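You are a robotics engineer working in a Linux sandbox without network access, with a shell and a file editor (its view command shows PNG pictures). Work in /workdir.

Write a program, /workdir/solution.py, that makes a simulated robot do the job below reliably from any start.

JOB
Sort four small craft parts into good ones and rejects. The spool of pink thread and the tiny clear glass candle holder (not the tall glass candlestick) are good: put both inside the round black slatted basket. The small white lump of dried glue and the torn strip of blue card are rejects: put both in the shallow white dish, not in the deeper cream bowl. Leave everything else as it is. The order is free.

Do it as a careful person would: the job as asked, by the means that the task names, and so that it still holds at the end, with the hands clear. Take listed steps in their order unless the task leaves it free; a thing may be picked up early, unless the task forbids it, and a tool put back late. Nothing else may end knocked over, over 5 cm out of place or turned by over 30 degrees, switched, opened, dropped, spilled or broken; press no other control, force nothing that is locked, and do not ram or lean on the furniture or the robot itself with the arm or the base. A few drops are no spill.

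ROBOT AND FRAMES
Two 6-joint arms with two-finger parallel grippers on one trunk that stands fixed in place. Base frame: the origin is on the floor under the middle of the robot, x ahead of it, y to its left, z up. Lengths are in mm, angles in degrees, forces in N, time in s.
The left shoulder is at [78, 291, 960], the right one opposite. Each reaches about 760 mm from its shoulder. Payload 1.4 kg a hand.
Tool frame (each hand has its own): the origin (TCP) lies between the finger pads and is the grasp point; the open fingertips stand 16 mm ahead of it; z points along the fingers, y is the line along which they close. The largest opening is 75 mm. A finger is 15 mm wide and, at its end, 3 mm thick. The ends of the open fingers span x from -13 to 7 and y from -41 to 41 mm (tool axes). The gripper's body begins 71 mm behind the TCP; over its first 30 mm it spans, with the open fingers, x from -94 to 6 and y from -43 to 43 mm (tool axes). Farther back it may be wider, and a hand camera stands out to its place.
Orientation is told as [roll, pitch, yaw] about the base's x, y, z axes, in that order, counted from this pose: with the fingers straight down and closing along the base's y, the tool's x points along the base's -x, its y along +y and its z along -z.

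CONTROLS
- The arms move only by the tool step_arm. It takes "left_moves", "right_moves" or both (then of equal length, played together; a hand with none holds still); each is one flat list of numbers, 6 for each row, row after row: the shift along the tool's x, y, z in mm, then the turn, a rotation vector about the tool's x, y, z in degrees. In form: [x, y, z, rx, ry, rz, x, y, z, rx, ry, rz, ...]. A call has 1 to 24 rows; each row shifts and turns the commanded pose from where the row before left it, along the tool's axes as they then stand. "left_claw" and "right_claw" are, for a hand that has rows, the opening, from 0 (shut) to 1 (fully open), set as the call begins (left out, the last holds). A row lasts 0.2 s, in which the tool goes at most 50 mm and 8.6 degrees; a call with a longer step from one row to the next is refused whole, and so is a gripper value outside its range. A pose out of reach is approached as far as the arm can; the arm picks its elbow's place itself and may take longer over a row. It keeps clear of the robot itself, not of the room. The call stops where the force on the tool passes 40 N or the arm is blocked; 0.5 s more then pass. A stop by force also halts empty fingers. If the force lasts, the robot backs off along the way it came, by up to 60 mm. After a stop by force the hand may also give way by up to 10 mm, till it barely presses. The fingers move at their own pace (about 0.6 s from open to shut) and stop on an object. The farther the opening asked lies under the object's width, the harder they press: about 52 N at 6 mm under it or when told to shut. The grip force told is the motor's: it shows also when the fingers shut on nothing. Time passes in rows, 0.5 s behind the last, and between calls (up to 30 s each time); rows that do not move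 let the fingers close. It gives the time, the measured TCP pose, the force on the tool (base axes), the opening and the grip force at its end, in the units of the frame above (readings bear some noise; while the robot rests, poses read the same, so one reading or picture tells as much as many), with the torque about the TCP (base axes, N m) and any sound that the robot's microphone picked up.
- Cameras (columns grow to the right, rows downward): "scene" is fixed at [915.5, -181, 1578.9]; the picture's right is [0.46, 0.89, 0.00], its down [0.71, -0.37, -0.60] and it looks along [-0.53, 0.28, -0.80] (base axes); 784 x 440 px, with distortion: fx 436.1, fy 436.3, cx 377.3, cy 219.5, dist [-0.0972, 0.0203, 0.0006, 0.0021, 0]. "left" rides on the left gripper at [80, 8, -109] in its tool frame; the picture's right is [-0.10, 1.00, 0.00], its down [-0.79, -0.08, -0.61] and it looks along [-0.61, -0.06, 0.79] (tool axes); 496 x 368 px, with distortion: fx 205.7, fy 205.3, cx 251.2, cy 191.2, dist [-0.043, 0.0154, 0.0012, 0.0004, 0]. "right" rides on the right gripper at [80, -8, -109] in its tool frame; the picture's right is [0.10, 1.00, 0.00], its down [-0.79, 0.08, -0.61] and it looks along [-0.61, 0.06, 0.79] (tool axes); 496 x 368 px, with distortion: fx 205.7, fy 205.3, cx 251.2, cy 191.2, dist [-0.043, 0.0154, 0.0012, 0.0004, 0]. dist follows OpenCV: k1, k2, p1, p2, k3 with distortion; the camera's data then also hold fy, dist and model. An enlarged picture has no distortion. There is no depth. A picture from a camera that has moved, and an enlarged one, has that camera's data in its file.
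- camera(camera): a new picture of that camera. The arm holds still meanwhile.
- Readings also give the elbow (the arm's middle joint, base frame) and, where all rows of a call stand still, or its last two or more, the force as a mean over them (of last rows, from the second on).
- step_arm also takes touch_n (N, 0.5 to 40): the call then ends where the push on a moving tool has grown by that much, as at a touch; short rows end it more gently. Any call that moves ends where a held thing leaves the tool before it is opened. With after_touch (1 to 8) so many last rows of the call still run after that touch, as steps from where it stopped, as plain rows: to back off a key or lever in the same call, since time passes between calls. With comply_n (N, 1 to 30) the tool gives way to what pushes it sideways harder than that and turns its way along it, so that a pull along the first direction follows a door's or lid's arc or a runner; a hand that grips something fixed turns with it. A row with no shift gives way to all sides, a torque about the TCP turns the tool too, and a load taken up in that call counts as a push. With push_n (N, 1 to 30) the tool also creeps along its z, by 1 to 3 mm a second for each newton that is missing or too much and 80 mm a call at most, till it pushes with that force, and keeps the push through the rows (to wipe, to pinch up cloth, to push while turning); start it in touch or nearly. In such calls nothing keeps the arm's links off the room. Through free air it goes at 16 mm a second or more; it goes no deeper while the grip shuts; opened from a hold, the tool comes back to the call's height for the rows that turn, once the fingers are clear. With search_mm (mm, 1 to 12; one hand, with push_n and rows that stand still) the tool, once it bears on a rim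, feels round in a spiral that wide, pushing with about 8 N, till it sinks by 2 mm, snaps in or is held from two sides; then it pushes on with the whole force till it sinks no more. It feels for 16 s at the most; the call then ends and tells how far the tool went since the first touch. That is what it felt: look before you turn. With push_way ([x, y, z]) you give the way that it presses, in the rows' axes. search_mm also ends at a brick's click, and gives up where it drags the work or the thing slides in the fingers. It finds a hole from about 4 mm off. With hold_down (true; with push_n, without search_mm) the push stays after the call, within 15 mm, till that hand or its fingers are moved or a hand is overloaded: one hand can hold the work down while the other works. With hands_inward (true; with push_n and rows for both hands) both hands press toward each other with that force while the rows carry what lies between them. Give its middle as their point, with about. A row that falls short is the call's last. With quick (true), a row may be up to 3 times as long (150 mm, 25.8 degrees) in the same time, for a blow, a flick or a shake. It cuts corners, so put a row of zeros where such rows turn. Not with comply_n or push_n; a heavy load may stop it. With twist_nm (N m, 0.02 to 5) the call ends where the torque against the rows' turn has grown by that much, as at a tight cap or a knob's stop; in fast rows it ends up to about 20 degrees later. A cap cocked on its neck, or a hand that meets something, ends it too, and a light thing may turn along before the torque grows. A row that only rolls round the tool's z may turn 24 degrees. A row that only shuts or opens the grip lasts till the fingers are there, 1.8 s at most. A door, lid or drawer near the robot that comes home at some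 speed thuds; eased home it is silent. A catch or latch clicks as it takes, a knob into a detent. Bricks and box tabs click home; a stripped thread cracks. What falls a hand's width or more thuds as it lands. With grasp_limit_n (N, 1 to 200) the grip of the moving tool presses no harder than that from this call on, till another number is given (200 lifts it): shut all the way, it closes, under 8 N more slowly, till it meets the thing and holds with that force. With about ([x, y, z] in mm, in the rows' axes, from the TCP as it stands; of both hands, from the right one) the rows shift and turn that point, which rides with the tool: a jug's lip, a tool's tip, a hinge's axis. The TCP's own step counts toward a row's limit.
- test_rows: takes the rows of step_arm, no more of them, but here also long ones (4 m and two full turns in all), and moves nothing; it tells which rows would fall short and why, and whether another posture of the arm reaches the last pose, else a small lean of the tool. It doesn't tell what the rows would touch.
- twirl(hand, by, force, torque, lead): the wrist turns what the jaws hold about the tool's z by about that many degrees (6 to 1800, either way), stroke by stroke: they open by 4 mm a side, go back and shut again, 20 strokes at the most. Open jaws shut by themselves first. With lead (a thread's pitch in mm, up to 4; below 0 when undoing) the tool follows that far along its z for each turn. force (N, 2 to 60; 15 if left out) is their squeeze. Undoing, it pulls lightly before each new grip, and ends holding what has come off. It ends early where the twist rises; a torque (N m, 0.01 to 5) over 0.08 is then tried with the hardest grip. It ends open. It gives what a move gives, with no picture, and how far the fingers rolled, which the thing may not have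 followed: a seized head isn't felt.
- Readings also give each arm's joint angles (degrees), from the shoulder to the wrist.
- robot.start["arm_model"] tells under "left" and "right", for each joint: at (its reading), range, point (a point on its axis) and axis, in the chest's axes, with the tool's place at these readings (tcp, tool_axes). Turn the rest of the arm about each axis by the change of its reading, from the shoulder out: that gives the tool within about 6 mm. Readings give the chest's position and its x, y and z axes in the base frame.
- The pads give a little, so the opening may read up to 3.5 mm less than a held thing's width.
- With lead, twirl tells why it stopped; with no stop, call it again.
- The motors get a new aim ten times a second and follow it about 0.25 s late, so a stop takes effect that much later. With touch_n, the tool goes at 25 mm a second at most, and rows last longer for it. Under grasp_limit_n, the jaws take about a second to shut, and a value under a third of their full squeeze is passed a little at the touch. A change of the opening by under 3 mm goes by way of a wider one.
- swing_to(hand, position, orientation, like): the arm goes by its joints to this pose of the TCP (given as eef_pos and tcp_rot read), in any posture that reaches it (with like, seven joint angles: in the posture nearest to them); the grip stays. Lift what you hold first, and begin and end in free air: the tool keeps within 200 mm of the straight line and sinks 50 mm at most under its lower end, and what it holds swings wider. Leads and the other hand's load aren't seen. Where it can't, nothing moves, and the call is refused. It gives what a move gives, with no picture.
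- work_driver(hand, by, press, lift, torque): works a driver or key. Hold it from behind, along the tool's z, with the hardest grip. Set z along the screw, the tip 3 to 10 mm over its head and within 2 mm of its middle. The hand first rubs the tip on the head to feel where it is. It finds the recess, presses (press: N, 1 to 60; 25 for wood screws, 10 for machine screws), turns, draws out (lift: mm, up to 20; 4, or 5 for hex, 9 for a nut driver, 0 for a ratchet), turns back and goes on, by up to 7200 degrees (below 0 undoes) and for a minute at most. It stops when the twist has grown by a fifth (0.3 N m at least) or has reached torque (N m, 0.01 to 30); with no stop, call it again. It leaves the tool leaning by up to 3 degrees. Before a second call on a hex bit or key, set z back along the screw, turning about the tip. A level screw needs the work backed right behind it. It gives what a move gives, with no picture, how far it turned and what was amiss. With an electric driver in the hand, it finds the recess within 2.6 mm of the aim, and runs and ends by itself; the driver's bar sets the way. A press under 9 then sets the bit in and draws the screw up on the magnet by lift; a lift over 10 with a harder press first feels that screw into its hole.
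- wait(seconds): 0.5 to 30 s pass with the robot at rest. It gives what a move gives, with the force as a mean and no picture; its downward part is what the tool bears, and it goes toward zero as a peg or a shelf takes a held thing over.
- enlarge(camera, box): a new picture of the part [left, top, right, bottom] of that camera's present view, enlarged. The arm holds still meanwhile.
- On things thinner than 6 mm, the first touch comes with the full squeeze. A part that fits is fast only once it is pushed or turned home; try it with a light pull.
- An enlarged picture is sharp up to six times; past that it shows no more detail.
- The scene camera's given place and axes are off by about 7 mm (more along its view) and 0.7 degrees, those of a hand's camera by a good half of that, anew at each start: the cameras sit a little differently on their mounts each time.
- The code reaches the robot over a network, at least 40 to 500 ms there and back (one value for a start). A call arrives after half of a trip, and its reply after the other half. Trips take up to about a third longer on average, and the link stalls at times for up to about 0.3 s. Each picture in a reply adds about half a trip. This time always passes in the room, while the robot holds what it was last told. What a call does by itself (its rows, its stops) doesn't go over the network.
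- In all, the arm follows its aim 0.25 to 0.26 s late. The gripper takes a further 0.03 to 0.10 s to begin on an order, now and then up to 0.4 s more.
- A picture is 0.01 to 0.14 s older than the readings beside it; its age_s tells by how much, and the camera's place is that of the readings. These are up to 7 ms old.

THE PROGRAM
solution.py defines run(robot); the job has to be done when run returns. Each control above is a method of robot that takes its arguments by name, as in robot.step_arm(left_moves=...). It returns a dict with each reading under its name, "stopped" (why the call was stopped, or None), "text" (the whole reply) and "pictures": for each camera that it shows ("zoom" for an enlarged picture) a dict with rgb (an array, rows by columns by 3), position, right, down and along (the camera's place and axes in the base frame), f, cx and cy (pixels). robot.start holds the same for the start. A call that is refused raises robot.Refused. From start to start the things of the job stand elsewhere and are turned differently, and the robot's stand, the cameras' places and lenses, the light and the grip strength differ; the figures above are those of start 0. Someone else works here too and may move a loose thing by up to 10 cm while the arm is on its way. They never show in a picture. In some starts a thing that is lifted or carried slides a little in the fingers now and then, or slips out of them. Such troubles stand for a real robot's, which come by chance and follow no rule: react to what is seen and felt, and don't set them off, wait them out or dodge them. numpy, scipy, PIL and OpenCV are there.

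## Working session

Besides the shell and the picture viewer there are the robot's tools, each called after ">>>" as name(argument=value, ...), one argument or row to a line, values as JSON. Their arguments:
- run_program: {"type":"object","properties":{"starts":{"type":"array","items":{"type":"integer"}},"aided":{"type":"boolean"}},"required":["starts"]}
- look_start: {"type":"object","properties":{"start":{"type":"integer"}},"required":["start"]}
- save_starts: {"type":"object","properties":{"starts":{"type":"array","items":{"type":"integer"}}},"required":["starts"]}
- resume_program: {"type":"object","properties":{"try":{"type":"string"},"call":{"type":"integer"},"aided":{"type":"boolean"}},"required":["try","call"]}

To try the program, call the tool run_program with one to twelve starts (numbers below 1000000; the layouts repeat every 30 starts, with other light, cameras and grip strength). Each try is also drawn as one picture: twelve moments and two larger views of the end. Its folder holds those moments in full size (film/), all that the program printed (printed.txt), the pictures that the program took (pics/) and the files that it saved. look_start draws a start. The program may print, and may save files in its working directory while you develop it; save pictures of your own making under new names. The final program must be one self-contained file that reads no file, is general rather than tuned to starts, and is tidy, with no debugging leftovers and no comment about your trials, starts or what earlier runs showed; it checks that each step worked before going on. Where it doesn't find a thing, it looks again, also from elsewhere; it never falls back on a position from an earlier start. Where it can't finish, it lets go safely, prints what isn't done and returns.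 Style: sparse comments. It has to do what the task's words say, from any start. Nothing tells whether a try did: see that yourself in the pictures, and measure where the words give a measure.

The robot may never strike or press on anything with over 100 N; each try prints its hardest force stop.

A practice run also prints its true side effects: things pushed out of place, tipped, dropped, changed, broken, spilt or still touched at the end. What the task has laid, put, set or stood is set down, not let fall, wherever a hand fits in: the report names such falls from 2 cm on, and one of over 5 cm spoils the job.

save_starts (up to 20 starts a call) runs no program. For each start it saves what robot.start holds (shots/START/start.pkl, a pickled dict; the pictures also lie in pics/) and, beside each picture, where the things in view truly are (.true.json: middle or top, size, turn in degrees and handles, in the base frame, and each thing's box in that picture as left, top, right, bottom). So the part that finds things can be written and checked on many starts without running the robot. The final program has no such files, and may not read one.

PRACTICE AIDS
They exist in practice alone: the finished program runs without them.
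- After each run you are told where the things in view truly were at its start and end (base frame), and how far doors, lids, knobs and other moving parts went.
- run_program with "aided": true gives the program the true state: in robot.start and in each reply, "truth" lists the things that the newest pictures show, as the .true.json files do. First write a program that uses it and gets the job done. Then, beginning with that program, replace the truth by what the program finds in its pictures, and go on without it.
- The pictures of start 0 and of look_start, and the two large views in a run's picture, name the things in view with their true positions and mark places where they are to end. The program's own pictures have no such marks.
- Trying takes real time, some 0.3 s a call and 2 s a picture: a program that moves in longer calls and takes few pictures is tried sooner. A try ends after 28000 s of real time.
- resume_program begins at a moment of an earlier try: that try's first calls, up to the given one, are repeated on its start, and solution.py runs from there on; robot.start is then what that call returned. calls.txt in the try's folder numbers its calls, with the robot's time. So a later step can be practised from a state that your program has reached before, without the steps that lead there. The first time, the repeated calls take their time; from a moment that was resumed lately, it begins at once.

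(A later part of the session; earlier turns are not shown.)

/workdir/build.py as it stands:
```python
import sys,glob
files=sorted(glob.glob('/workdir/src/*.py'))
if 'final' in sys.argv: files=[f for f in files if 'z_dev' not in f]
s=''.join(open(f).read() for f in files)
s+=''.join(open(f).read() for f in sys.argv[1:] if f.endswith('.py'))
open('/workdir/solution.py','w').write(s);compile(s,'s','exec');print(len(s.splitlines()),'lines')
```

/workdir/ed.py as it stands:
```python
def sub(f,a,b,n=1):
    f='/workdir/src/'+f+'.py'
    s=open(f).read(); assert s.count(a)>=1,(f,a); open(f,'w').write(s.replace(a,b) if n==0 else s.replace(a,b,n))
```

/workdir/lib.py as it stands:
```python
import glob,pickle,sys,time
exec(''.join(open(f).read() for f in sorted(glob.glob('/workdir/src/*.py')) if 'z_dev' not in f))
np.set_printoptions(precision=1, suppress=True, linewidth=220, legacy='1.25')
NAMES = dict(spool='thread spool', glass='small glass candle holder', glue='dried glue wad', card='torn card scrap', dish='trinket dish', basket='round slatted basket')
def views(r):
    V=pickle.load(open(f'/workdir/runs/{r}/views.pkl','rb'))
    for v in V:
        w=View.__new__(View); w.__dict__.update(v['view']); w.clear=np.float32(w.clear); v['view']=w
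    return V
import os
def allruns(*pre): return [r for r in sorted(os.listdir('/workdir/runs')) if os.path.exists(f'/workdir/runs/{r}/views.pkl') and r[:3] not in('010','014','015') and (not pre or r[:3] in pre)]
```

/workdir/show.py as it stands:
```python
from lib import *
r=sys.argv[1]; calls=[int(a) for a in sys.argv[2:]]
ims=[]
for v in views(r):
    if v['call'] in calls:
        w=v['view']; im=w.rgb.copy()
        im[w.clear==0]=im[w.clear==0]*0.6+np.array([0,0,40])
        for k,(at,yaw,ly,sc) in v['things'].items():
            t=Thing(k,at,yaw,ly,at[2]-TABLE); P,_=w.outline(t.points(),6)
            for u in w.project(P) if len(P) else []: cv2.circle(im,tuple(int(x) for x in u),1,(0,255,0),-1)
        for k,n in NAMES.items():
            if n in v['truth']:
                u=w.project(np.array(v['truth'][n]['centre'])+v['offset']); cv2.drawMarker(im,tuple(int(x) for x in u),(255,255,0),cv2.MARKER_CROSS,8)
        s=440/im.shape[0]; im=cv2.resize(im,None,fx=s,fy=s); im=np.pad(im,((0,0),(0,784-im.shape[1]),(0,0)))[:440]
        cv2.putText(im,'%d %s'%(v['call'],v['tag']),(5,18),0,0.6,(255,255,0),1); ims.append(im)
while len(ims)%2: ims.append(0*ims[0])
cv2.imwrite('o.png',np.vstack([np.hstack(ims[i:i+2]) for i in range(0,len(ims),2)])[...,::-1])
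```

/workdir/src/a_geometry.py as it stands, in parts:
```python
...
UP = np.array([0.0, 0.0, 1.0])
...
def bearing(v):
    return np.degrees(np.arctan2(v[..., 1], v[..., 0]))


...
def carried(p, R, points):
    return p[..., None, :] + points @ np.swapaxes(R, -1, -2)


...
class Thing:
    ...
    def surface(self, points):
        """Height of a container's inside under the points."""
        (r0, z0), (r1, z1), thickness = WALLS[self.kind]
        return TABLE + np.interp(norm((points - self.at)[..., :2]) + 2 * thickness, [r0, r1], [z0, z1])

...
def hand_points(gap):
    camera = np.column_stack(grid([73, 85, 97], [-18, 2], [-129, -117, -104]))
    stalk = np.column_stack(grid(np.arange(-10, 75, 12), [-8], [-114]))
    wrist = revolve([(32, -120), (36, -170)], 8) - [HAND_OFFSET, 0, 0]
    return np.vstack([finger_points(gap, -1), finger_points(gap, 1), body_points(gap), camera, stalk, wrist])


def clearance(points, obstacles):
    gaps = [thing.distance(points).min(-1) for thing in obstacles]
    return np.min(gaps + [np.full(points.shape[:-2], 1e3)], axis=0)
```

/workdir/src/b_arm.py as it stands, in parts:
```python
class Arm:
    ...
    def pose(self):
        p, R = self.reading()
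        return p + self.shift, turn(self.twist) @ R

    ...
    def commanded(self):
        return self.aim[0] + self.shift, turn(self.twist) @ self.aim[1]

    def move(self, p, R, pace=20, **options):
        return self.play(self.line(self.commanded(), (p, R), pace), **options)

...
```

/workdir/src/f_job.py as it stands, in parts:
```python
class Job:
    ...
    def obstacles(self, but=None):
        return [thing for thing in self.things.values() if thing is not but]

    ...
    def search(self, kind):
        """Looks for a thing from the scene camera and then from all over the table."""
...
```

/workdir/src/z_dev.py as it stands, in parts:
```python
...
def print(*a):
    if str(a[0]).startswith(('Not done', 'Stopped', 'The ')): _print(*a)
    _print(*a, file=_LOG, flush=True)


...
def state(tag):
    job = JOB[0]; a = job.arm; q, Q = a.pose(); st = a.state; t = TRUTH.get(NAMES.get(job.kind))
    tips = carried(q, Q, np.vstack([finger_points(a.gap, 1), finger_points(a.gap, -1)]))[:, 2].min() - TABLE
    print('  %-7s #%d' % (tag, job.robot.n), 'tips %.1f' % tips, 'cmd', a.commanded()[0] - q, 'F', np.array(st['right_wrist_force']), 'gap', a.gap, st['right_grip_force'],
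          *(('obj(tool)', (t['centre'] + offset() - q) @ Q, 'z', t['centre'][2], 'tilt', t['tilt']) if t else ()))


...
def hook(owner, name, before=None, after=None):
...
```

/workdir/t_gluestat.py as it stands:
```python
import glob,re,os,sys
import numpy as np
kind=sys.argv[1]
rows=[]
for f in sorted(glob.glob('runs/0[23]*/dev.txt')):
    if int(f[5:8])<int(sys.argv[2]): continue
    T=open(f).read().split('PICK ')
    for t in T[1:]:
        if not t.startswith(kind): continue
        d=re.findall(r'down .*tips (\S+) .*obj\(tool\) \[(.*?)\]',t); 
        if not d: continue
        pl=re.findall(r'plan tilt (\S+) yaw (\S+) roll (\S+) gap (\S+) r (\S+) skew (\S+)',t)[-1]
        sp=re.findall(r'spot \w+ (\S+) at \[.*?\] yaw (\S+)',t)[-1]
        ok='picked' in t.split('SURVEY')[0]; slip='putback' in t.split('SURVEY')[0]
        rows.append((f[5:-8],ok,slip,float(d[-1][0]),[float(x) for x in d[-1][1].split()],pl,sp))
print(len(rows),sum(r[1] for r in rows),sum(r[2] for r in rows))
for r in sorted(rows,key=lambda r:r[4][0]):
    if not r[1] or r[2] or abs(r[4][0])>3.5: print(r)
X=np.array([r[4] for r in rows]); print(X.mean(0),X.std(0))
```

```bash
cd /workdir && python3 - <<'EOF'
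from ed import sub
sub('f_job', '''    def hover(self, kind, gap, blocked):
''', '''    def settle(self, goal):
        """Takes up what is left of the drop into the basket, till the load or the fingers rest lightly on it."""
        arm = self.arm
        drop = carried(*arm.pose(), self.load)[:, 2].min() - goal.surface(goal.at)
        room = clearance(carried(*arm.pose(), hand_points(arm.gap)), self.obstacles(goal))
        if goal.kind == "basket" and (depth := min(drop, room, 18)) > 4:
            p, R = arm.commanded()
            arm.move(p - depth * UP, R, pace=3)

    def hover(self, kind, gap, blocked):
''')
sub('f_job', '''bearing(R[:, 1]) - 90)
                    return self.let_go''', '''bearing(R[:, 1]) - 90)
                        self.settle(goal)
                    return self.let_go''')
sub('z_dev', '''hook(Job, 'put_back',''', '''hook(Job, 'settle', None, lambda r, job, goal: state('settled'))
hook(Job, 'put_back',''')
EOF
python3 build.py
cat > t_settle.py <<'EOF'
import glob,re,sys
for f in sorted(glob.glob(f'runs/{sys.argv[1]}*/dev.txt')):
    out=[]
    for t in open(f).read().split('PICK ')[1:]:
        if not t.startswith(('glass','spool')) or 'settled' not in t: continue
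        z=[re.findall(k+r' .* z (\S+) tilt (\S+)',t)[-1] for k in (' lowered','settled')]
        out.append('%s f%s z %s->%s tilt %s->%s %s'%(t[:5],re.findall(r'fall (\S+)',t)[-1],z[0][0][:-2],z[1][0][:-2],z[0][1],z[1][1],
            [l.strip()[:60] for l in t.splitlines() if re.search('NUDGE|STOP|SHORT|!',l)]))
    print(f[9:-8],*out,sep='\n   ')
EOF
```

```text
1388 lines
```

>>> run_program(
  starts=[461,472,474,478,479,469,466,458,475,477],
  aided=true,
)

```text
start 461: the program ran to its end; ended at 258 s after 145 calls; force stops 0; side effects: small glass candle holder was let fall 4 cm into its place; picture: runs/041_start461/film.png
truly, at the start (base frame, mm): thread spool middle [622.0, 39.0, 771.0], turned 33.0 degrees; round slatted basket middle [765.0, -33.0, 788.0], turned -45.0 degrees; small glass candle holder middle [624.0, -75.0, 764.0], turned -144.0 degrees; dried glue wad middle [435.0, 13.0, 756.0], turned 150.0 degrees; trinket dish middle [509.0, 113.0, 762.0], turned 11.0 degrees; torn card scrap middle [574.0, -141.0, 759.0], turned 24.0 degrees; ring light middle [620.0, 286.0, 955.0], turned -45.0 degrees
truly, at the end (base frame, mm): thread spool middle [726.0, -57.0, 775.0], turned 66.0 degrees; round slatted basket middle [761.0, -36.0, 788.0], turned -43.0 degrees; small glass candle holder middle [759.0, -21.0, 768.0], turned -150.0 degrees; dried glue wad middle [526.0, 104.0, 764.0], turned 160.0 degrees; trinket dish middle [509.0, 113.0, 762.0], turned 11.0 degrees; torn card scrap middle [505.0, 120.0, 771.0], turned 40.0 degrees; glued vase middle [361.0, 613.0, 802.0], turned -45.0 degrees; shallow plastic tub middle [379.0, 633.0, 777.0], turned -28.0 degrees
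truly, parts that move: ring light key slides from 0 (shut) to 2 (open) mm: -0 at the start, -0 to -0 on the way, -0 at the end

start 472: the program ran to its end; ended at 245 s after 148 calls; force stops 0; side effects: small glass candle holder was let fall 2 cm into its place; picture: runs/041_start472/film.png
truly, at the start (base frame, mm): thread spool middle [641.0, 18.0, 771.0], turned 64.0 degrees; round slatted basket middle [765.0, -33.0, 788.0], turned -45.0 degrees; small glass candle holder middle [651.0, -109.0, 764.0], turned 67.0 degrees; dried glue wad middle [392.0, 60.0, 756.0], turned -11.0 degrees; trinket dish middle [545.0, 69.0, 762.0], turned -31.0 degrees; torn card scrap middle [514.0, -33.0, 759.0], turned -54.0 degrees; ring light middle [620.0, 286.0, 955.0], turned -45.0 degrees; eraser middle [659.0, -196.0, 756.0], turned -45.0 degrees
truly, at the end (base frame, mm): thread spool middle [756.0, -14.0, 768.0], turned -56.0 degrees; round slatted basket middle [760.0, -35.0, 788.0], turned -46.0 degrees; small glass candle holder middle [767.0, -50.0, 768.0], turned 80.0 degrees; dried glue wad middle [530.0, 55.0, 764.0], turned -73.0 degrees; trinket dish middle [543.0, 67.0, 762.0], turned -32.0 degrees; torn card scrap middle [552.0, 75.0, 772.0], turned -48.0 degrees; glue dish middle [246.0, 719.0, 763.0], turned -26.0 degrees; glued vase middle [361.0, 613.0, 802.0], turned -45.0 degrees; silver glitter jar lid middle [239.0, 834.0, 866.0], turned -45.0 degrees; shallow plastic tub middle [379.0, 633.0, 777.0], turned -28.0 degrees; silver glitter jar middle [239.0, 834.0, 811.0], turned -45.0 degrees; glue bottle lid middle [166.0, 894.0, 861.0], turned 105.0 degrees
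truly, parts that move: ring light key slides from 0 (shut) to 2 (open) mm: -0 at the start, -0 to -0 on the way, -0 at the end

start 474: the program ran to its end; ended at 304 s after 177 calls; force stops 0; side effects: none; picture: runs/041_start474/film.png
truly, at the start (base frame, mm): thread spool middle [682.0, 11.0, 771.0], turned -100.0 degrees; round slatted basket middle [793.0, -120.0, 788.0], turned 146.0 degrees; small glass candle holder middle [453.0, 50.0, 764.0], turned -142.0 degrees; dried glue wad middle [428.0, 150.0, 756.0], turned -149.0 degrees; trinket dish middle [617.0, 115.0, 762.0], turned -45.0 degrees; torn card scrap middle [595.0, -64.0, 759.0], turned 15.0 degrees; ring light middle [620.0, 286.0, 955.0], turned -45.0 degrees
truly, at the end (base frame, mm): thread spool middle [809.0, -162.0, 775.0], turned -126.0 degrees; round slatted basket middle [790.0, -124.0, 788.0], turned 148.0 degrees; small glass candle holder middle [796.0, -135.0, 768.0], turned -163.0 degrees; dried glue wad middle [603.0, 116.0, 767.0], turned -77.0 degrees; trinket dish middle [617.0, 115.0, 762.0], turned -45.0 degrees; torn card scrap middle [623.0, 107.0, 770.0], turned 40.0 degrees; glue dish middle [246.0, 719.0, 763.0], turned -26.0 degrees; glued vase middle [361.0, 613.0, 802.0], turned -45.0 degrees; flat glue brush middle [93.0, 810.0, 756.0], turned -53.0 degrees; silver glitter jar lid middle [239.0, 834.0, 866.0], turned -45.0 degrees; shallow plastic tub middle [379.0, 633.0, 777.0], turned -28.0 degrees; silver glitter jar middle [239.0, 834.0, 811.0], turned -45.0 degrees; glue bottle lid middle [166.0, 894.0, 861.0], turned 105.0 degrees
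truly, parts that move: ring light key slides from 0 (shut) to 2 (open) mm: -0 at the start, -0 to -0 on the way, -0 at the end

start 478: the program ran to its end; ended at 254 s after 155 calls; force stops 0; side effects: small glass candle holder was let fall 3 cm into its place; picture: runs/041_start478/film.png
truly, at the start (base frame, mm): thread spool middle [574.0, -119.0, 771.0], turned 121.0 degrees; round slatted basket middle [765.0, -33.0, 788.0], turned -45.0 degrees; small glass candle holder middle [649.0, -120.0, 764.0], turned -139.0 degrees; dried glue wad middle [505.0, -78.0, 756.0], turned -38.0 degrees; trinket dish middle [632.0, 88.0, 762.0], turned 35.0 degrees; torn card scrap middle [527.0, 28.0, 759.0], turned 42.0 degrees; ring light middle [620.0, 286.0, 955.0], turned -45.0 degrees
truly, at the end (base frame, mm): thread spool middle [765.0, -18.0, 768.0], turned 126.0 degrees; round slatted basket middle [761.0, -34.0, 788.0], turned -45.0 degrees; small glass candle holder middle [773.0, -46.0, 768.0], turned -135.0 degrees; dried glue wad middle [628.0, 103.0, 764.0], turned -61.0 degrees; trinket dish middle [636.0, 89.0, 762.0], turned 36.0 degrees; torn card scrap middle [643.0, 83.0, 771.0], turned 36.0 degrees; glue dish middle [246.0, 719.0, 763.0], turned -26.0 degrees; glued vase middle [361.0, 613.0, 802.0], turned -45.0 degrees; shallow plastic tub middle [379.0, 633.0, 777.0], turned -28.0 degrees
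truly, parts that move: ring light key slides from 0 (shut) to 2 (open) mm: -0 at the start, -0 to -0 on the way, -0 at the end

start 479: the program ran to its end; ended at 301 s after 150 calls; force stops 0; side effects: none; picture: runs/041_start479/film.png
truly, at the start (base frame, mm): thread spool middle [621.0, -82.0, 771.0], turned -31.0 degrees; round slatted basket middle [803.0, -115.0, 788.0], turned -164.0 degrees; small glass candle holder middle [485.0, 115.0, 764.0], turned -129.0 degrees; dried glue wad middle [363.0, 153.0, 756.0], turned 24.0 degrees; trinket dish middle [597.0, 36.0, 762.0], turned -121.0 degrees; torn card scrap middle [534.0, -57.0, 759.0], turned 149.0 degrees; ring light middle [585.0, 321.0, 955.0], turned -45.0 degrees; ring light key middle [563.0, 309.0, 772.0], slid to -0.0 (shut 0.0, open 2.0); eraser middle [624.0, -161.0, 756.0], turned -45.0 degrees
truly, at the end (base frame, mm): thread spool middle [817.0, -133.0, 768.0], turned -81.0 degrees; round slatted basket middle [799.0, -119.0, 788.0], turned -162.0 degrees; small glass candle holder middle [782.0, -108.0, 768.0], turned -169.0 degrees; dried glue wad middle [595.0, 19.0, 766.0], turned -91.0 degrees; trinket dish middle [596.0, 35.0, 762.0], turned -121.0 degrees; torn card scrap middle [595.0, 37.0, 767.0], turned -166.0 degrees; glued vase middle [325.0, 648.0, 802.0], turned -45.0 degrees; glue dish middle [211.0, 755.0, 763.0], turned -26.0 degrees; shallow plastic tub middle [344.0, 668.0, 777.0], turned -28.0 degrees; flat glue brush middle [57.0, 845.0, 756.0], turned -53.0 degrees; silver glitter jar lid middle [203.0, 870.0, 866.0], turned -45.0 degrees; silver glitter jar middle [203.0, 870.0, 811.0], turned -45.0 degrees
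truly, parts that move: ring light key slides from 0 (shut) to 2 (open) mm: -0 at the start, -0 to -0 on the way, -0 at the end

start 469: the program ran to its end; ended at 299 s after 156 calls; force stops 0; side effects: small glass candle holder was let fall 3 cm into its place; picture: runs/041_start469/film.png
truly, at the start (base frame, mm): thread spool middle [479.0, 33.0, 771.0], turned -93.0 degrees; round slatted basket middle [730.0, 2.0, 788.0], turned -45.0 degrees; small glass candle holder middle [540.0, -18.0, 764.0], turned -52.0 degrees; dried glue wad middle [371.0, 93.0, 756.0], turned -23.0 degrees; trinket dish middle [474.0, 185.0, 762.0], turned -138.0 degrees; torn card scrap middle [490.0, -66.0, 759.0], turned -178.0 degrees; ring light middle [585.0, 321.0, 955.0], turned -45.0 degrees; ring light key middle [563.0, 309.0, 772.0], slid to -0.0 (shut 0.0, open 2.0); eraser middle [624.0, -161.0, 756.0], turned -45.0 degrees
truly, at the end (base frame, mm): thread spool middle [743.0, 15.0, 775.0], turned -106.0 degrees; round slatted basket middle [723.0, -1.0, 788.0], turned -46.0 degrees; small glass candle holder middle [719.0, -14.0, 768.0], turned -58.0 degrees; dried glue wad middle [469.0, 177.0, 764.0], turned -63.0 degrees; trinket dish middle [475.0, 187.0, 762.0], turned -138.0 degrees; torn card scrap middle [486.0, 196.0, 773.0], turned 139.0 degrees; glued vase middle [325.0, 648.0, 802.0], turned -45.0 degrees; glue dish middle [211.0, 755.0, 763.0], turned -26.0 degrees; shallow plastic tub middle [344.0, 668.0, 777.0], turned -28.0 degrees; flat glue brush middle [57.0, 845.0, 756.0], turned -53.0 degrees; silver glitter jar lid middle [203.0, 870.0, 866.0], turned -45.0 degrees; silver glitter jar middle [203.0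, 870.0, 811.0], turned -45.0 degrees
truly, parts that move: ring light key slides from 0 (shut) to 2 (open) mm: -0 at the start, -0 to -0 on the way, -0 at the end

start 466: the program ran to its end; ended at 266 s after 147 calls; force stops 0; side effects: none; picture: runs/041_start466/film.png
truly, at the start (base frame, mm): thread spool middle [576.0, -105.0, 771.0], turned 118.0 degrees; round slatted basket middle [747.0, -146.0, 788.0], turned -171.0 degrees; small glass candle holder middle [606.0, 12.0, 764.0], turned 122.0 degrees; dried glue wad middle [330.0, 28.0, 756.0], turned -152.0 degrees; trinket dish middle [430.0, 115.0, 762.0], turned -134.0 degrees; torn card scrap middle [457.0, -128.0, 759.0], turned -40.0 degrees; ring light middle [549.0, 286.0, 955.0], turned -45.0 degrees; eraser middle [589.0, -196.0, 756.0], turned -45.0 degrees; ring light key middle [528.0, 274.0, 772.0], slid to -0.0 (shut 0.0, open 2.0)
truly, at the end (base frame, mm): thread spool middle [727.0, -153.0, 775.0], turned 115.0 degrees; round slatted basket middle [743.0, -148.0, 788.0], turned -169.0 degrees; small glass candle holder middle [772.0, -136.0, 768.0], turned 101.0 degrees; dried glue wad middle [431.0, 95.0, 769.0], turned 99.0 degrees; trinket dish middle [430.0, 114.0, 762.0], turned -134.0 degrees; torn card scrap middle [430.0, 115.0, 770.0], turned 41.0 degrees; glued vase middle [290.0, 613.0, 802.0], turned -45.0 degrees; glue dish middle [176.0, 719.0, 763.0], turned -26.0 degrees; shallow plastic tub middle [309.0, 633.0, 777.0], turned -28.0 degrees; silver glitter jar lid middle [168.0, 834.0, 866.0], turned -45.0 degrees; flat glue brush middle [22.0, 810.0, 756.0], turned -53.0 degrees; silver glitter jar middle [168.0, 834.0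, 811.0], turned -45.0 degrees; glue bottle lid middle [95.0, 894.0, 861.0], turned 105.0 degrees
truly, parts that move: ring light key slides from 0 (shut) to 2 (open) mm: -0 at the start, -0 to -0 on the way, -0 at the end

start 458: the program ran to its end; ended at 270 s after 145 calls; force stops 0; side effects: small glass candle holder was let fall 2 cm into its place; picture: runs/041_start458/film.png
truly, at the start (base frame, mm): thread spool middle [583.0, -173.0, 771.0], turned -31.0 degrees; round slatted basket middle [762.0, -179.0, 788.0], turned 132.0 degrees; small glass candle holder middle [438.0, -46.0, 764.0], turned 10.0 degrees; dried glue wad middle [319.0, 77.0, 756.0], turned -89.0 degrees; trinket dish middle [593.0, 58.0, 762.0], turned 112.0 degrees; torn card scrap middle [547.0, -101.0, 759.0], turned -137.0 degrees; ring light middle [585.0, 251.0, 955.0], turned -45.0 degrees; ring light key middle [563.0, 239.0, 772.0], slid to -0.0 (shut 0.0, open 2.0); eraser middle [624.0, -231.0, 756.0], turned -45.0 degrees
truly, at the end (base frame, mm): thread spool middle [758.0, -179.0, 775.0], turned -34.0 degrees; round slatted basket middle [759.0, -180.0, 788.0], turned 133.0 degrees; small glass candle holder middle [799.0, -185.0, 768.0], turned -9.0 degrees; dried glue wad middle [576.0, 69.0, 764.0], turned -66.0 degrees; trinket dish middle [593.0, 58.0, 762.0], turned 112.0 degrees; torn card scrap middle [598.0, 53.0, 770.0], turned -145.0 degrees; glue dish middle [211.0, 684.0, 763.0], turned -26.0 degrees; glued vase middle [325.0, 578.0, 802.0], turned -45.0 degrees; shallow plastic tub middle [344.0, 598.0, 777.0], turned -28.0 degrees; flat glue brush middle [57.0, 774.0, 756.0], turned -53.0 degrees; silver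 glitter jar middle [203.0, 799.0, 811.0], turned -45.0 degrees; plastic offcut middle [129.0, 815.0, 751.0], turned -38.0 degrees
truly, parts that move: ring light key slides from 0 (shut) to 2 (open) mm: -0 at the start, -0 to -0 on the way, -0 at the end

start 475: the program ran to its end; ended at 474 s after 214 calls; force stops 0; side effects: none; picture: runs/041_start475/film.png
truly, at the start (base frame, mm): thread spool middle [485.0, -151.0, 771.0], turned 163.0 degrees; round slatted basket middle [728.0, -111.0, 788.0], turned 152.0 degrees; small glass candle holder middle [630.0, 45.0, 764.0], turned 44.0 degrees; dried glue wad middle [441.0, 20.0, 756.0], turned -41.0 degrees; trinket dish middle [546.0, 115.0, 762.0], turned -45.0 degrees; torn card scrap middle [574.0, 3.0, 759.0], turned -136.0 degrees; ring light middle [549.0, 286.0, 955.0], turned -45.0 degrees; ring light key middle [528.0, 274.0, 772.0], slid to -0.0 (shut 0.0, open 2.0)
truly, at the end (base frame, mm): thread spool middle [707.0, -119.0, 775.0], turned -174.0 degrees; round slatted basket middle [727.0, -113.0, 788.0], turned 153.0 degrees; small glass candle holder middle [746.0, -103.0, 768.0], turned 25.0 degrees; dried glue wad middle [527.0, 124.0, 764.0], turned -70.0 degrees; trinket dish middle [545.0, 116.0, 762.0], turned -45.0 degrees; torn card scrap middle [553.0, 108.0, 772.0], turned -131.0 degrees; glued vase middle [290.0, 613.0, 802.0], turned -45.0 degrees; glue dish middle [176.0, 719.0, 763.0], turned -26.0 degrees; shallow plastic tub middle [309.0, 633.0, 777.0], turned -28.0 degrees; silver glitter jar lid middle [168.0, 834.0, 866.0], turned -45.0 degrees; flat glue brush middle [22.0, 810.0, 756.0], turned -53.0 degrees; silver glitter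 jar middle [168.0, 834.0, 811.0], turned -45.0 degrees; glue bottle lid middle [95.0, 894.0, 861.0], turned 105.0 degrees; tall glass candlestick middle [260.0, 861.0, 852.0], turned -35.0 degrees
truly, parts that move: ring light key slides from 0 (shut) to 2 (open) mm: -0 at the start, -0 to -0 on the way, -0 at the end

start 477: the program ran to its end; ended at 724 s after 424 calls; force stops 0; side effects: trinket dish was pushed out of place; picture: runs/041_start477/film.png
truly, at the start (base frame, mm): thread spool middle [649.0, -148.0, 771.0], turned 67.0 degrees; round slatted basket middle [730.0, -69.0, 788.0], turned -45.0 degrees; small glass candle holder middle [440.0, -96.0, 764.0], turned 57.0 degrees; dried glue wad middle [408.0, 5.0, 756.0], turned -69.0 degrees; trinket dish middle [590.0, 60.0, 762.0], turned 32.0 degrees; torn card scrap middle [506.0, -123.0, 759.0], turned -42.0 degrees; ring light middle [585.0, 251.0, 955.0], turned -45.0 degrees; eraser middle [624.0, -231.0, 756.0], turned -45.0 degrees; ring light key middle [563.0, 239.0, 772.0], slid to -0.0 (shut 0.0, open 2.0)
truly, at the end (base frame, mm): thread spool middle [743.0, -72.0, 775.0], turned 52.0 degrees; round slatted basket middle [726.0, -67.0, 788.0], turned -47.0 degrees; small glass candle holder middle [703.0, -71.0, 768.0], turned 61.0 degrees; dried glue wad middle [596.0, 51.0, 764.0], turned 169.0 degrees; trinket dish middle [579.0, 43.0, 763.0], turned -36.0 degrees; torn card scrap middle [571.0, -8.0, 754.0], turned -21.0 degrees; glue dish middle [211.0, 684.0, 763.0], turned -26.0 degrees; glued vase middle [325.0, 578.0, 802.0], turned -45.0 degrees; silver glitter jar lid middle [203.0, 799.0, 866.0], turned -45.0 degrees; flat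 glue brush middle [57.0, 774.0, 756.0], turned -53.0 degrees; shallow plastic tub middle [344.0, 598.0, 777.0], turned -28.0 degrees; silver glitter jar middle [203.0, 799.0, 811.0], turned -45.0 degrees; glue bottle lid middle [130.0, 858.0, 861.0], turned 105.0 degrees; plastic offcut middle [129.0, 815.0, 751.0], turned -38.0 degrees; glue bottle middle [130.0, 858.0, 807.0], turned 105.0 degrees; tall glass candlestick middle [296.0, 825.0, 852.0], turned -35.0 degrees
truly, parts that move: ring light key slides from 0 (shut) to 2 (open) mm: -0 at the start, -0 to -0 on the way, -0 at the end
Not done: the card is not in the dish.
```

```bash
cd /workdir && python3 t_settle.py 041
```

```text
start458
   glass f28 z 794->789 tilt 21->22 []
   spool f17 z 793->783 tilt 11->12 ['NUDGE round slatted basket [-2. -1.  0.] yaw 1.0 tilt 0 call', 'NUDGE round slatted basket [-1.  0.  0.] yaw 0.0 tilt 0 call']
start461
   glass f43 z 815->808 tilt 26->27 ['NUDGE round slatted basket [-1.  1.  0.] yaw 0.0 tilt 0 call', 'NUDGE round slatted basket [-1. -1.  0.] yaw 0.0 tilt 0 call']
   spool f34 z 813->801 tilt 14->15 ['NUDGE round slatted basket [-1. -3.  0.] yaw 2.0 tilt 0 call', 'NUDGE round slatted basket [-1.  0.  0.] yaw 0.0 tilt 0 call']
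start466
   glass f25 z 796->778 tilt 21->21 ['NUDGE round slatted basket [0. 1. 0.] yaw 0.0 tilt 0 call 31', 'NUDGE round slatted basket [-1.  1.  0.] yaw -1.0 tilt 0 cal']
   spool f14 z 785->780 tilt 5->5 ['NUDGE round slatted basket [-1.  0.  0.] yaw 0.0 tilt 0 call']
start469
   glass f32 z 803->794 tilt 10->11 ['NUDGE round slatted basket [-1. -1.  0.] yaw 0.0 tilt 0 call']
   spool f19 z 795->784 tilt 21->21 ['NUDGE round slatted basket [-1.  0.  0.] yaw 0.0 tilt 0 call']
start472
   glass f34 z 805->795 tilt 18->19 ['NUDGE round slatted basket [-1.  0.  0.] yaw -2.0 tilt 0 cal', 'NUDGE round slatted basket [-1.  0.  0.] yaw 0.0 tilt 0 call']
   spool f29 z 808->796 tilt 12->12 ['NUDGE round slatted basket [-1. -1.  0.] yaw 2.0 tilt 0 call', 'NUDGE round slatted basket [-2. -1.  0.] yaw -1.0 tilt 0 cal']
start474
   glass f39 z 802->796 tilt 24->25 ['NUDGE round slatted basket [-1. -3.  0.] yaw 2.0 tilt 0 call', 'NUDGE round slatted basket [-1. -1.  0.] yaw 0.0 tilt 0 call']
   spool f35 z 816->812 tilt 21->22 ['NUDGE round slatted basket [-1.  0.  0.] yaw 0.0 tilt 0 call']
start475
   glass f17 z 786->772 tilt 12->12 []
   spool f16 z 784->777 tilt 3->3 ['NUDGE round slatted basket [-1. -2.  0.] yaw 1.0 tilt 0 call']
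start477
   glass f28 z 796->787 tilt 3->0 ['NUDGE round slatted basket [-1.  1.  0.] yaw 0.0 tilt 0 call', 'NUDGE round slatted basket [-2.  1.  0.] yaw -2.0 tilt 0 cal', 'NUDGE round slatted basket [-1.  0.  0.] yaw 0.0 tilt 0 call']
   spool f2 z 779->779 tilt 12->12 []
start478
   glass f34 z 806->801 tilt 20->21 ['NUDGE round slatted basket [-1.  0.  0.] yaw -1.0 tilt 0 cal']
   spool f27 z 803->795 tilt 12->13 ['NUDGE round slatted basket [-2. -1.  0.] yaw 1.0 tilt 0 call', 'NUDGE round slatted basket [-1.  0.  0.] yaw 0.0 tilt 0 call']
start479
   glass f36 z 803->800 tilt 21->22 ['NUDGE round slatted basket [-1.  0.  0.] yaw 0.0 tilt 0 call', 'NUDGE round slatted basket [-1.  0.  0.] yaw 0.0 tilt 0 call']
   spool f34 z 810->801 tilt 17->17 ['NUDGE round slatted basket [-1. -3.  0.] yaw 2.0 tilt 0 call', 'NUDGE round slatted basket [-1. -1.  0.] yaw 0.0 tilt 0 call']
```

```bash
cd /workdir && python3 brief.py 041_start477 041_start475 | cut -c1-700; sed -n '/PICK card/,$p' runs/041_start477/dev.txt | cut -c1-190 | head -64
```

```text
041_start477 
   GLASS s0.88(-4,6) s0.80(-5,5) g30.4 f29 f28 nudge#36 nudge#37 mv:glass(-3,-1,-19)#37 nudge#38 
   SPOOL s0.77(0,-1) s0.62(4,1) g26.1 f2 f2 mv:spool(9,1,-4)#69 
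   CARD s0.79(2,2) s0.66(-1,6) L-4.7 L-5.0 g17.4 f13 STOP#101left !putback#102 gap0.0 ! not inside card none survey 
   CARD s0.86(0,1) s0.85(-1,1) L1.0 nudge#129 nudge#130 mv:card(1,4,2)#130 mv:dish(-2,5,-3)#131 mv:card(4,-1,-3)#131 nudge#132 nudge#133 nudge#134 nudge#135 L3.7 nudge#137 mv:card(1,4,3)#137 mv:dish(-17,-11,3)#138 nudge#139 mv:dish(2,-3,-5)#140 nudge#141 nudge#142 !failed#142 gap75.1 nudge#143 nudge#144 nudge#145 nudge#146 nudge#147 ! not inside card none survey nudge#148 nudge#149 nudge#150 nudge#151 nudge#152 nudge#153 nudge#154 
   CARD nudge#155 nudge#156 nudge#157 nudge#158 ! lost none (close 0.40) nudge#159 nudge#160 nudge#161 !failed#161 gap75.1 nudge#162 nudge#163 nudge#164 nudge#165 nudge#166 ! not inside card none 
   GLUE nudge#167 nudge#168 nudge#169 nudge#170 s1.10(-1,0) nudge#171 nudge#172 nudge#173 nudge#174 s1.11(-1,0) nudge#175 nudge#176 nudge#177 nudge#178 L-1.5 nudge#179 nudge#180 nudge#181 nudge#182 g36.5 f4 nudge#183 nudge#184 f4 nudge#185 nudge#186 nudge#187 nudge#188 nudge#189 nudge#190 nudge#191 nudge#192 nudge#193 mv:wad(2,2,-10)#194 nudge#194 nudge#195 nudge#196 nudge#197 nudge#198 nudge#199 nudge#200 nudge#201 nudge#202 nudge#203 nudge#204 nudge#205 survey nudge#206 nudge#207 nudge#208 nudge#209 nudge#210 nudge#211 nudge#212 over nudge#213 nudge#214 nudge#215 over nudge#216 nudge#217 
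   CARD nudge#218 nudge#219 nudge#220 ! lost none (close 0.32) nudge#221 nudge#222 nudge#223 !failed#223 gap74.8 nudge#224 nudge#225 nudge#226 nudge#227 nudge#228 ! not inside card none survey nudge#229 nudge#230 nudge#231 nudge#232 nudge#233 nudge#234 nudge#235 over nudge#236 nudge#237 nudge#238 over nudge#239 nudge#240 
   CARD nudge#241 nudge#242 nudge#243 s0.62(-1,0) nudge#244 nudge#245 nudge#246 nudge#247 s0.72(-1,0) nudge#248 nudge#249 nudge#250 nudge#251 L0.0 nudge#252 nudge#253 nudge#254 nudge#255 nudge#256 !eased#256 gap22.9 nudge#257 L4.6 nudge#258 mv:dish(-3,1,3)#259 STOP#259left nudge#260 g13.6 f8 mv:wad(-7,-8,-1)#261 mv:dish(-6,-9,-1)#261 STOP#261left nudge#262 !putback#262 gap0.0 nudge#263 nudge#264 nudge#265 nudge#266 nudge#267 nudge#268 nudge#269 nudge#270 ! not inside card none survey nudge#271 nudge#272 nudge#273 nudge#274 nudge#275 nudge#276 nudge#277 over nudge#278 nudge#279 nudge#280 over nudge#281 nudge#282 
   CARD nudge#283 nudge#284 nudge#285 ! lost none (close 0.39) nudge#286 nudge#287 nudge#288 !failed#288 gap74.5 nudge#289 nudge#290 nudge#291 nudge#292 nudge#293 ! not inside card none nudge#294 nudge#295 nudge#296 nudge#297 survey nudge#298 nudge#299 nudge#300 nudge#301 nudge#302 nudge#303 nudge#304 over nudge#305 nudge#306 nudge#307 over nudge#308 nudge#309 
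   CARD nudge#310 nudge#311 nudge#312 s0.53(0,-1) nudge#313 nudge#314 nudge#315 nudge#316 s0.70(-1,-2) nudge#317 nudge#318 mv:card(1,-4,0)#318 nudge#319 nudge#320 L2.0 nudge#321 mv:wad(7,1,0)#322 mv:dish(6,2,1)#322 mv:wad(-17,-12,7)#323 mv:dish(-16,-12,10)#323 nudge#324 g10.7 f9 mv:wad(33,22,9)#325 mv:dish(24,27,17)#325 nudge#326 nudge#327 f8 nudge#328 mv:wad(7,4,-7)#329 mv:dish(6,5,-7)#329 mv:wad(5,6,-5)#330 mv:dish(4,4,-7)#330 nudge#331 nudge#332 mv:wad(-6,6,-3)#333 mv:dish(3,7,-12)#333 STOP#333left !heldup#333 gap5.8 !notlowered mv:wad(-4,-4,0)#334 nudge#334 STOP#334left !putback#334 gap0.0 ! not inside card none survey over 
   CARD s0.90(0,2) s0.85(-1,1) L-1.1 L-0.4 L-0.5 mv:card(4,16,-36)#375 !failed#377 gap75.1 ! not inside card none survey over 
   CARD s0.85(0,1) s0.79(0,1) L-0.2 nudge#404 nudge#405 mv:card(2,5,3)#405 nudge#406 mv:card(-1,-5,-2)#407 L3.4 nudge#409 mv:card(2,4,2)#409 mv:wad(-9,-12,1)#410 mv:dish(-11,-15,6)#410 nudge#411 mv:wad(-2,-6,-4)#412 mv:dish(-3,-6,-7)#412 mv:card(-4,-10,0)#412 nudge#413 nudge#414 !failed#414 gap75.1 nudge#415 nudge#416 nudge#417 nudge#418 nudge#419 ! not inside card none nudge#420 nudge#421 nudge#422 nudge#423 nudge#424 Not done: the card is not in the dish.
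041_start475 
   GLASS s0.71(1,0) s0.73(0,0) g30.9 f18 f17 mv:glass(-1,-1,-4)#34 
   SPOOL s0.75(-1,2) mv:spool(92,29,0)#47 ! lost none (close 0.54) !failed#52 gap75.0 ! not inside spool none survey 
   SPOOL s0.80(-3,1) s0.73(-3,2) g27.0 f17 f16 nudge#87 
   CARD s0.82(0,0) s0.71(0,2) L2.3 mv:card(6,3,0)#107 STOP#107left !failed#110 gap74.5 ! not inside card none survey 
   CARD s0.82(0,0) s0.67(-2,-3) L0.8 STOP#132left !failed#136 gap75.0 ! not inside card none survey 
   CARD s0.87(0,0) s0.84(0,0) L1.2 g16.3 f11 f11 mv:card(-4,4,-4)#170 
   GLUE s1.01(0,0) s1.12(0,0) L1.6 g36.6 f20 f20 mv:wad(3,0,-11)#202 nudge#202 mv:card(4,-4,3)#202
PICK card 136.9 card 0.83 at [ 503. -134.] yaw 140 err [-0.1 -1.1] eyaw 2
  plan tilt 9 yaw -17 roll -61 gap 42 r 472 skew 0
  look #79 ['basket', 'dish'] twist [-3.3  0.3  1.3] shift [ 1.6 -1.5 -8.6] mounts 3
  spot card 0.79 at [ 505. -131.] yaw 136 err [2.2 2.3] eyaw -2 (close 0.79)
  plan tilt 10 yaw -17 roll -59 gap 42 r 475 skew 6
  look #83 ['basket'] twist [-3.1  0.4  1. ] shift [ 3.1 -1.7 -7.4] mounts 3
  spot card 0.66 at [ 501. -127.] yaw 138 err [-1.6  6.4] eyaw 0 (close 0.66)
  plan tilt 8 yaw -18 roll -64 gap 42 r 473 skew 0
  landed  #89 tips -4.7 cmd [ -3.4  -0.1 -10.3] F [-0.5 -1.2  3.2] gap 41.8 0.1 obj(tool) [-8.  -4.4  6.8] z 759.0 tilt 0
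  landed  #96 tips -5.0 cmd [ -3.9  -1.  -10.7] F [0.9 0.9 4.1] gap 41.8 0.1 obj(tool) [ 0.1 -6.1  3.9] z 759.0 tilt 0
  down    #97 tips -4.9 cmd [ -5.1  -2.1 -10.8] F [-2.7 -1.   2.9] gap 23.5 0.3 obj(tool) [ 0.2 -4.9  4. ] z 759.0 tilt 0
  shut    #98 tips -4.8 cmd [ -5.4  -1.6 -10.8] F [ 0.  -0.9  2.6] gap 17.4 3.1 obj(tool) [ 0.7 -3.4  3.8] z 759.0 tilt 0
  picked  #100 tips 34.6 cmd [ 2.9  4.7 10.8] F [ 0.8  0.3 -3. ] gap 17.4 2.5 obj(tool) [-0.8 -5.4  5.7] z 797.0 tilt 1
  fall 13 [  1.  -10.7  -1.5  13.4   0. ]
  STOP call 101 stopped in row 17 (right hand): the held thing left the tool; the commanded pose is now the measured one
  ! putback #102 tips 66.8 cmd [-0.9 -0.3 -3.5] F [ 2.9  2.4 -0.2] gap 0.0 38.5 obj(tool) [ 37.2 -24.6  69.3] z 754.0 tilt 117
! not inside card none
SURVEY ['card']
  sight card 0.92 at [585. -10.] yaw 2 err [-0.   0.1] eyaw 0
  sight card 0.92 at [584. -10.] yaw 2 err [-0.7  0.6] eyaw 0
  sight card 0.91 at [585. -10.] yaw 2 err [0.6 0.2] eyaw 0
  sight card 0.92 at [584. -10.] yaw 2 err [-0.7  0.6] eyaw 0
PICK card 195.6 card 0.92 at [584. -10.] yaw 2 err [-0.7  0.6] eyaw 0
  plan tilt 32 yaw 11 roll -30 gap 42 r 599 skew 0
  look #120 ['basket', 'dish'] twist [-3.7  0.6  0.7] shift [ 1.1 -3.4 -9.7] mounts 3
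  spot card 0.86 at [585.  -8.] yaw 2 err [-0.5  1.8] eyaw 0 (close 0.86)
  plan tilt 33 yaw 11 roll -30 gap 42 r 600 skew 0
  look #124 ['basket', 'dish'] twist [-3.5  0.9  0.9] shift [ 0.7 -4.  -9.1] mounts 3
  spot card 0.85 at [584.  -8.] yaw 2 err [-1.5  1.7] eyaw 0 (close 0.85)
  plan tilt 33 yaw 11 roll -30 gap 42 r 599 skew 0
  landed  #128 tips 1.0 cmd [ -6.3  -2.5 -23.2] F [-0.2 -0.6  2.8] gap 41.8 0.1 obj(tool) [ 4.3 -7.9 21.9] z 754.0 tilt 117
  NUDGE trinket dish [ 0. -2.  0.] yaw 2.0 tilt 0 call 129
  down    #129 tips 5.6 cmd [ -8.8  -5.9 -24. ] F [1.8 0.6 3.7] gap 23.5 0.4 obj(tool) [ 5.7 -9.3 20.4] z 755.0 tilt 121
  NUDGE trinket dish [-1. -1.  3.] yaw 1.0 tilt 6 call 130
  MOVED torn card scrap [589.0, 1.0, 755.0] [590.0, 5.0, 757.0] call 130
  shut    #130 tips 8.8 cmd [ -9.6  -6.3 -25.2] F [-5.3 -2.5  1.8] gap 14.2 2.2 obj(tool) [ 5.4 -5.3 21.7] z 757.0 tilt 140
  MOVED trinket dish [589.0, 57.0, 765.0] [587.0, 62.0, 762.0] call 131
  MOVED torn card scrap [590.0, 5.0, 757.0] [594.0, 4.0, 754.0] call 131
  NUDGE trinket dish [-1.  0.  0.] yaw 1.0 tilt 0 call 132
  NUDGE trinket dish [ 0. -1.  0.] yaw 0.0 tilt 1 call 133
  NUDGE trinket dish [0. 0. 1.] yaw 1.0 tilt 2 call 134
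  NUDGE trinket dish [ 0.  0. -1.] yaw 0.0 tilt 0 call 135
  landed  #136 tips 3.7 cmd [ 1.3  1.3 -8.8] F [-1.3 -1.3  7.2] gap 23.5 0.7 obj(tool) [ 2.2 -9.3 21.2] z 754.0 tilt 117
  down    #136 tips 3.7 cmd [ 1.3  1.3 -8.8] F [-1.3 -1.3  7.2] gap 23.5 0.7 obj(tool) [ 2.2 -9.3 21.2] z 754.0 tilt 117
  NUDGE trinket dish [ 1. -1.  3.] yaw 1.0 tilt 6 call 137
  MOVED torn card scrap [595.0, 5.0, 754.0] [596.0, 9.0, 757.0] call 137
  shut    #137 tips 6.0 cmd [-0.9  0.2 -9.4] F [ 2.2 -0.1  5.9] gap 16.2 3.9 obj(tool) [ 3.5 -5.3 19.9] z 757.0 tilt 139
  MOVED trinket dish [587.0, 60.0, 765.0] [570.0, 49.0, 768.0] call 138
  NUDGE trinket dish [0. 0. 0.] yaw 0.0 tilt 13 call 139
  MOVED trinket dish [570.0, 49.0, 768.0] [572.0, 46.0, 763.0] call 140
  NUDGE trinket dish [0. 0. 0.] yaw 0.0 tilt 3 call 141
  NUDGE trinket dish [0. 0. 0.] yaw 0.0 tilt 3 call 142
  ! failed #142 tips 51.1 cmd [-0.4 -0.2 -0.5] F [-1.9 -1.2 -2. ] gap 75.1 0.1 obj(tool) [  7.8 -27.5  77.8] z 754.0 tilt 117
  NUDGE trinket dish [0. 0. 0.] yaw 0.0 tilt 3 call 143
  NUDGE trinket dish [0. 0. 0.] yaw 0.0 tilt 3 call 144
  NUDGE trinket dish [0. 0. 0.] yaw 0.0 tilt 3 call 145
  NUDGE trinket dish [0. 0. 0.] yaw 0.0 tilt 3 call 146
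  NUDGE trinket dish [0. 0. 0.] yaw 0.0 tilt 3 call 147
! not inside card none
SURVEY ['card']
  NUDGE trinket dish [0. 0. 0.] yaw 0.0 tilt 3 call 148
  NUDGE trinket dish [0. 0. 0.] yaw 0.0 tilt 3 call 149
  NUDGE trinket dish [0. 0. 0.] yaw 0.0 tilt 3 call 150
  sight card 0.82 at [583. -14.] yaw 172 err [ 0.3 -0.7] eyaw 1
```

```bash
cd /workdir && python3 show.py 041_start477 109 110 111 120 121 124 125 && python3 t_gluestat.py card 29 | head -1; python3 - <<'EOF'
import glob,re
n=0;rows=[]
for f in sorted(glob.glob('/workdir/runs/0[234]*/dev.txt')):
    r=f.split('/')[3]
    if int(r[:3])<27: continue
    for t in open(f).read().split('PICK ')[1:]:
        if t.startswith('card'):
            m=re.findall(r'(! putback|! failed|! heldup).*z (\S+) tilt (\S+)',t); st=re.findall(r'STOP call \d+ stopped in row (\d+)',t)
            ok='picked' in t
            if st: rows.append((r,'carry' if ok else 'lift',st,m[-1:] ,re.findall(r'fall',t).__len__()))
            n+=1
print(n,len(rows))
for r in rows: print(r)
EOF
```

```text
43 40 7
80 22
('027_start250', 'lift', ['12'], [('! failed', '759.0', '0')], 0)
('028_start303', 'carry', ['1'], [('! heldup', '773.0', '16')], 4)
('028_start312', 'carry', ['7'], [('! putback', '759.0', '0')], 1)
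('029_start301', 'carry', ['3'], [('! heldup', '774.0', '16')], 4)
('029_start311', 'carry', ['12'], [('! putback', '759.0', '0')], 1)
('029_start328', 'carry', ['1', '1'], [('! putback', '771.0', '12')], 2)
('034_start421', 'carry', ['2', '5'], [('! putback', '771.0', '7')], 2)
('034_start422', 'carry', ['3', '22'], [('! putback', '759.0', '0')], 1)
('034_start424', 'carry', ['8'], [('! putback', '759.0', '0')], 1)
('034_start424', 'carry', ['1'], [('! heldup', '772.0', '26')], 4)
('034_start426', 'carry', ['13'], [('! putback', '770.0', '122')], 1)
('034_start443', 'lift', ['10'], [('! failed', '759.0', '0')], 0)
('035_start421', 'lift', ['12'], [('! failed', '759.0', '0')], 0)
('035_start421', 'carry', ['1'], [('! heldup', '770.0', '24')], 4)
('035_start437', 'lift', ['14'], [('! failed', '759.0', '0')], 0)
('035_start437', 'carry', ['11'], [('! putback', '759.0', '0')], 1)
('041_start474', 'carry', ['14'], [('! putback', '759.0', '0')], 1)
('041_start475', 'lift', ['7'], [('! failed', '759.0', '0')], 0)
('041_start475', 'lift', ['13'], [('! failed', '759.0', '0')], 0)
('041_start477', 'carry', ['17'], [('! putback', '754.0', '117')], 1)
('041_start477', 'carry', ['11', '4'], [('! putback', '754.0', '117')], 1)
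('041_start477', 'carry', ['3', '5'], [('! putback', '754.0', '117')], 2)
```

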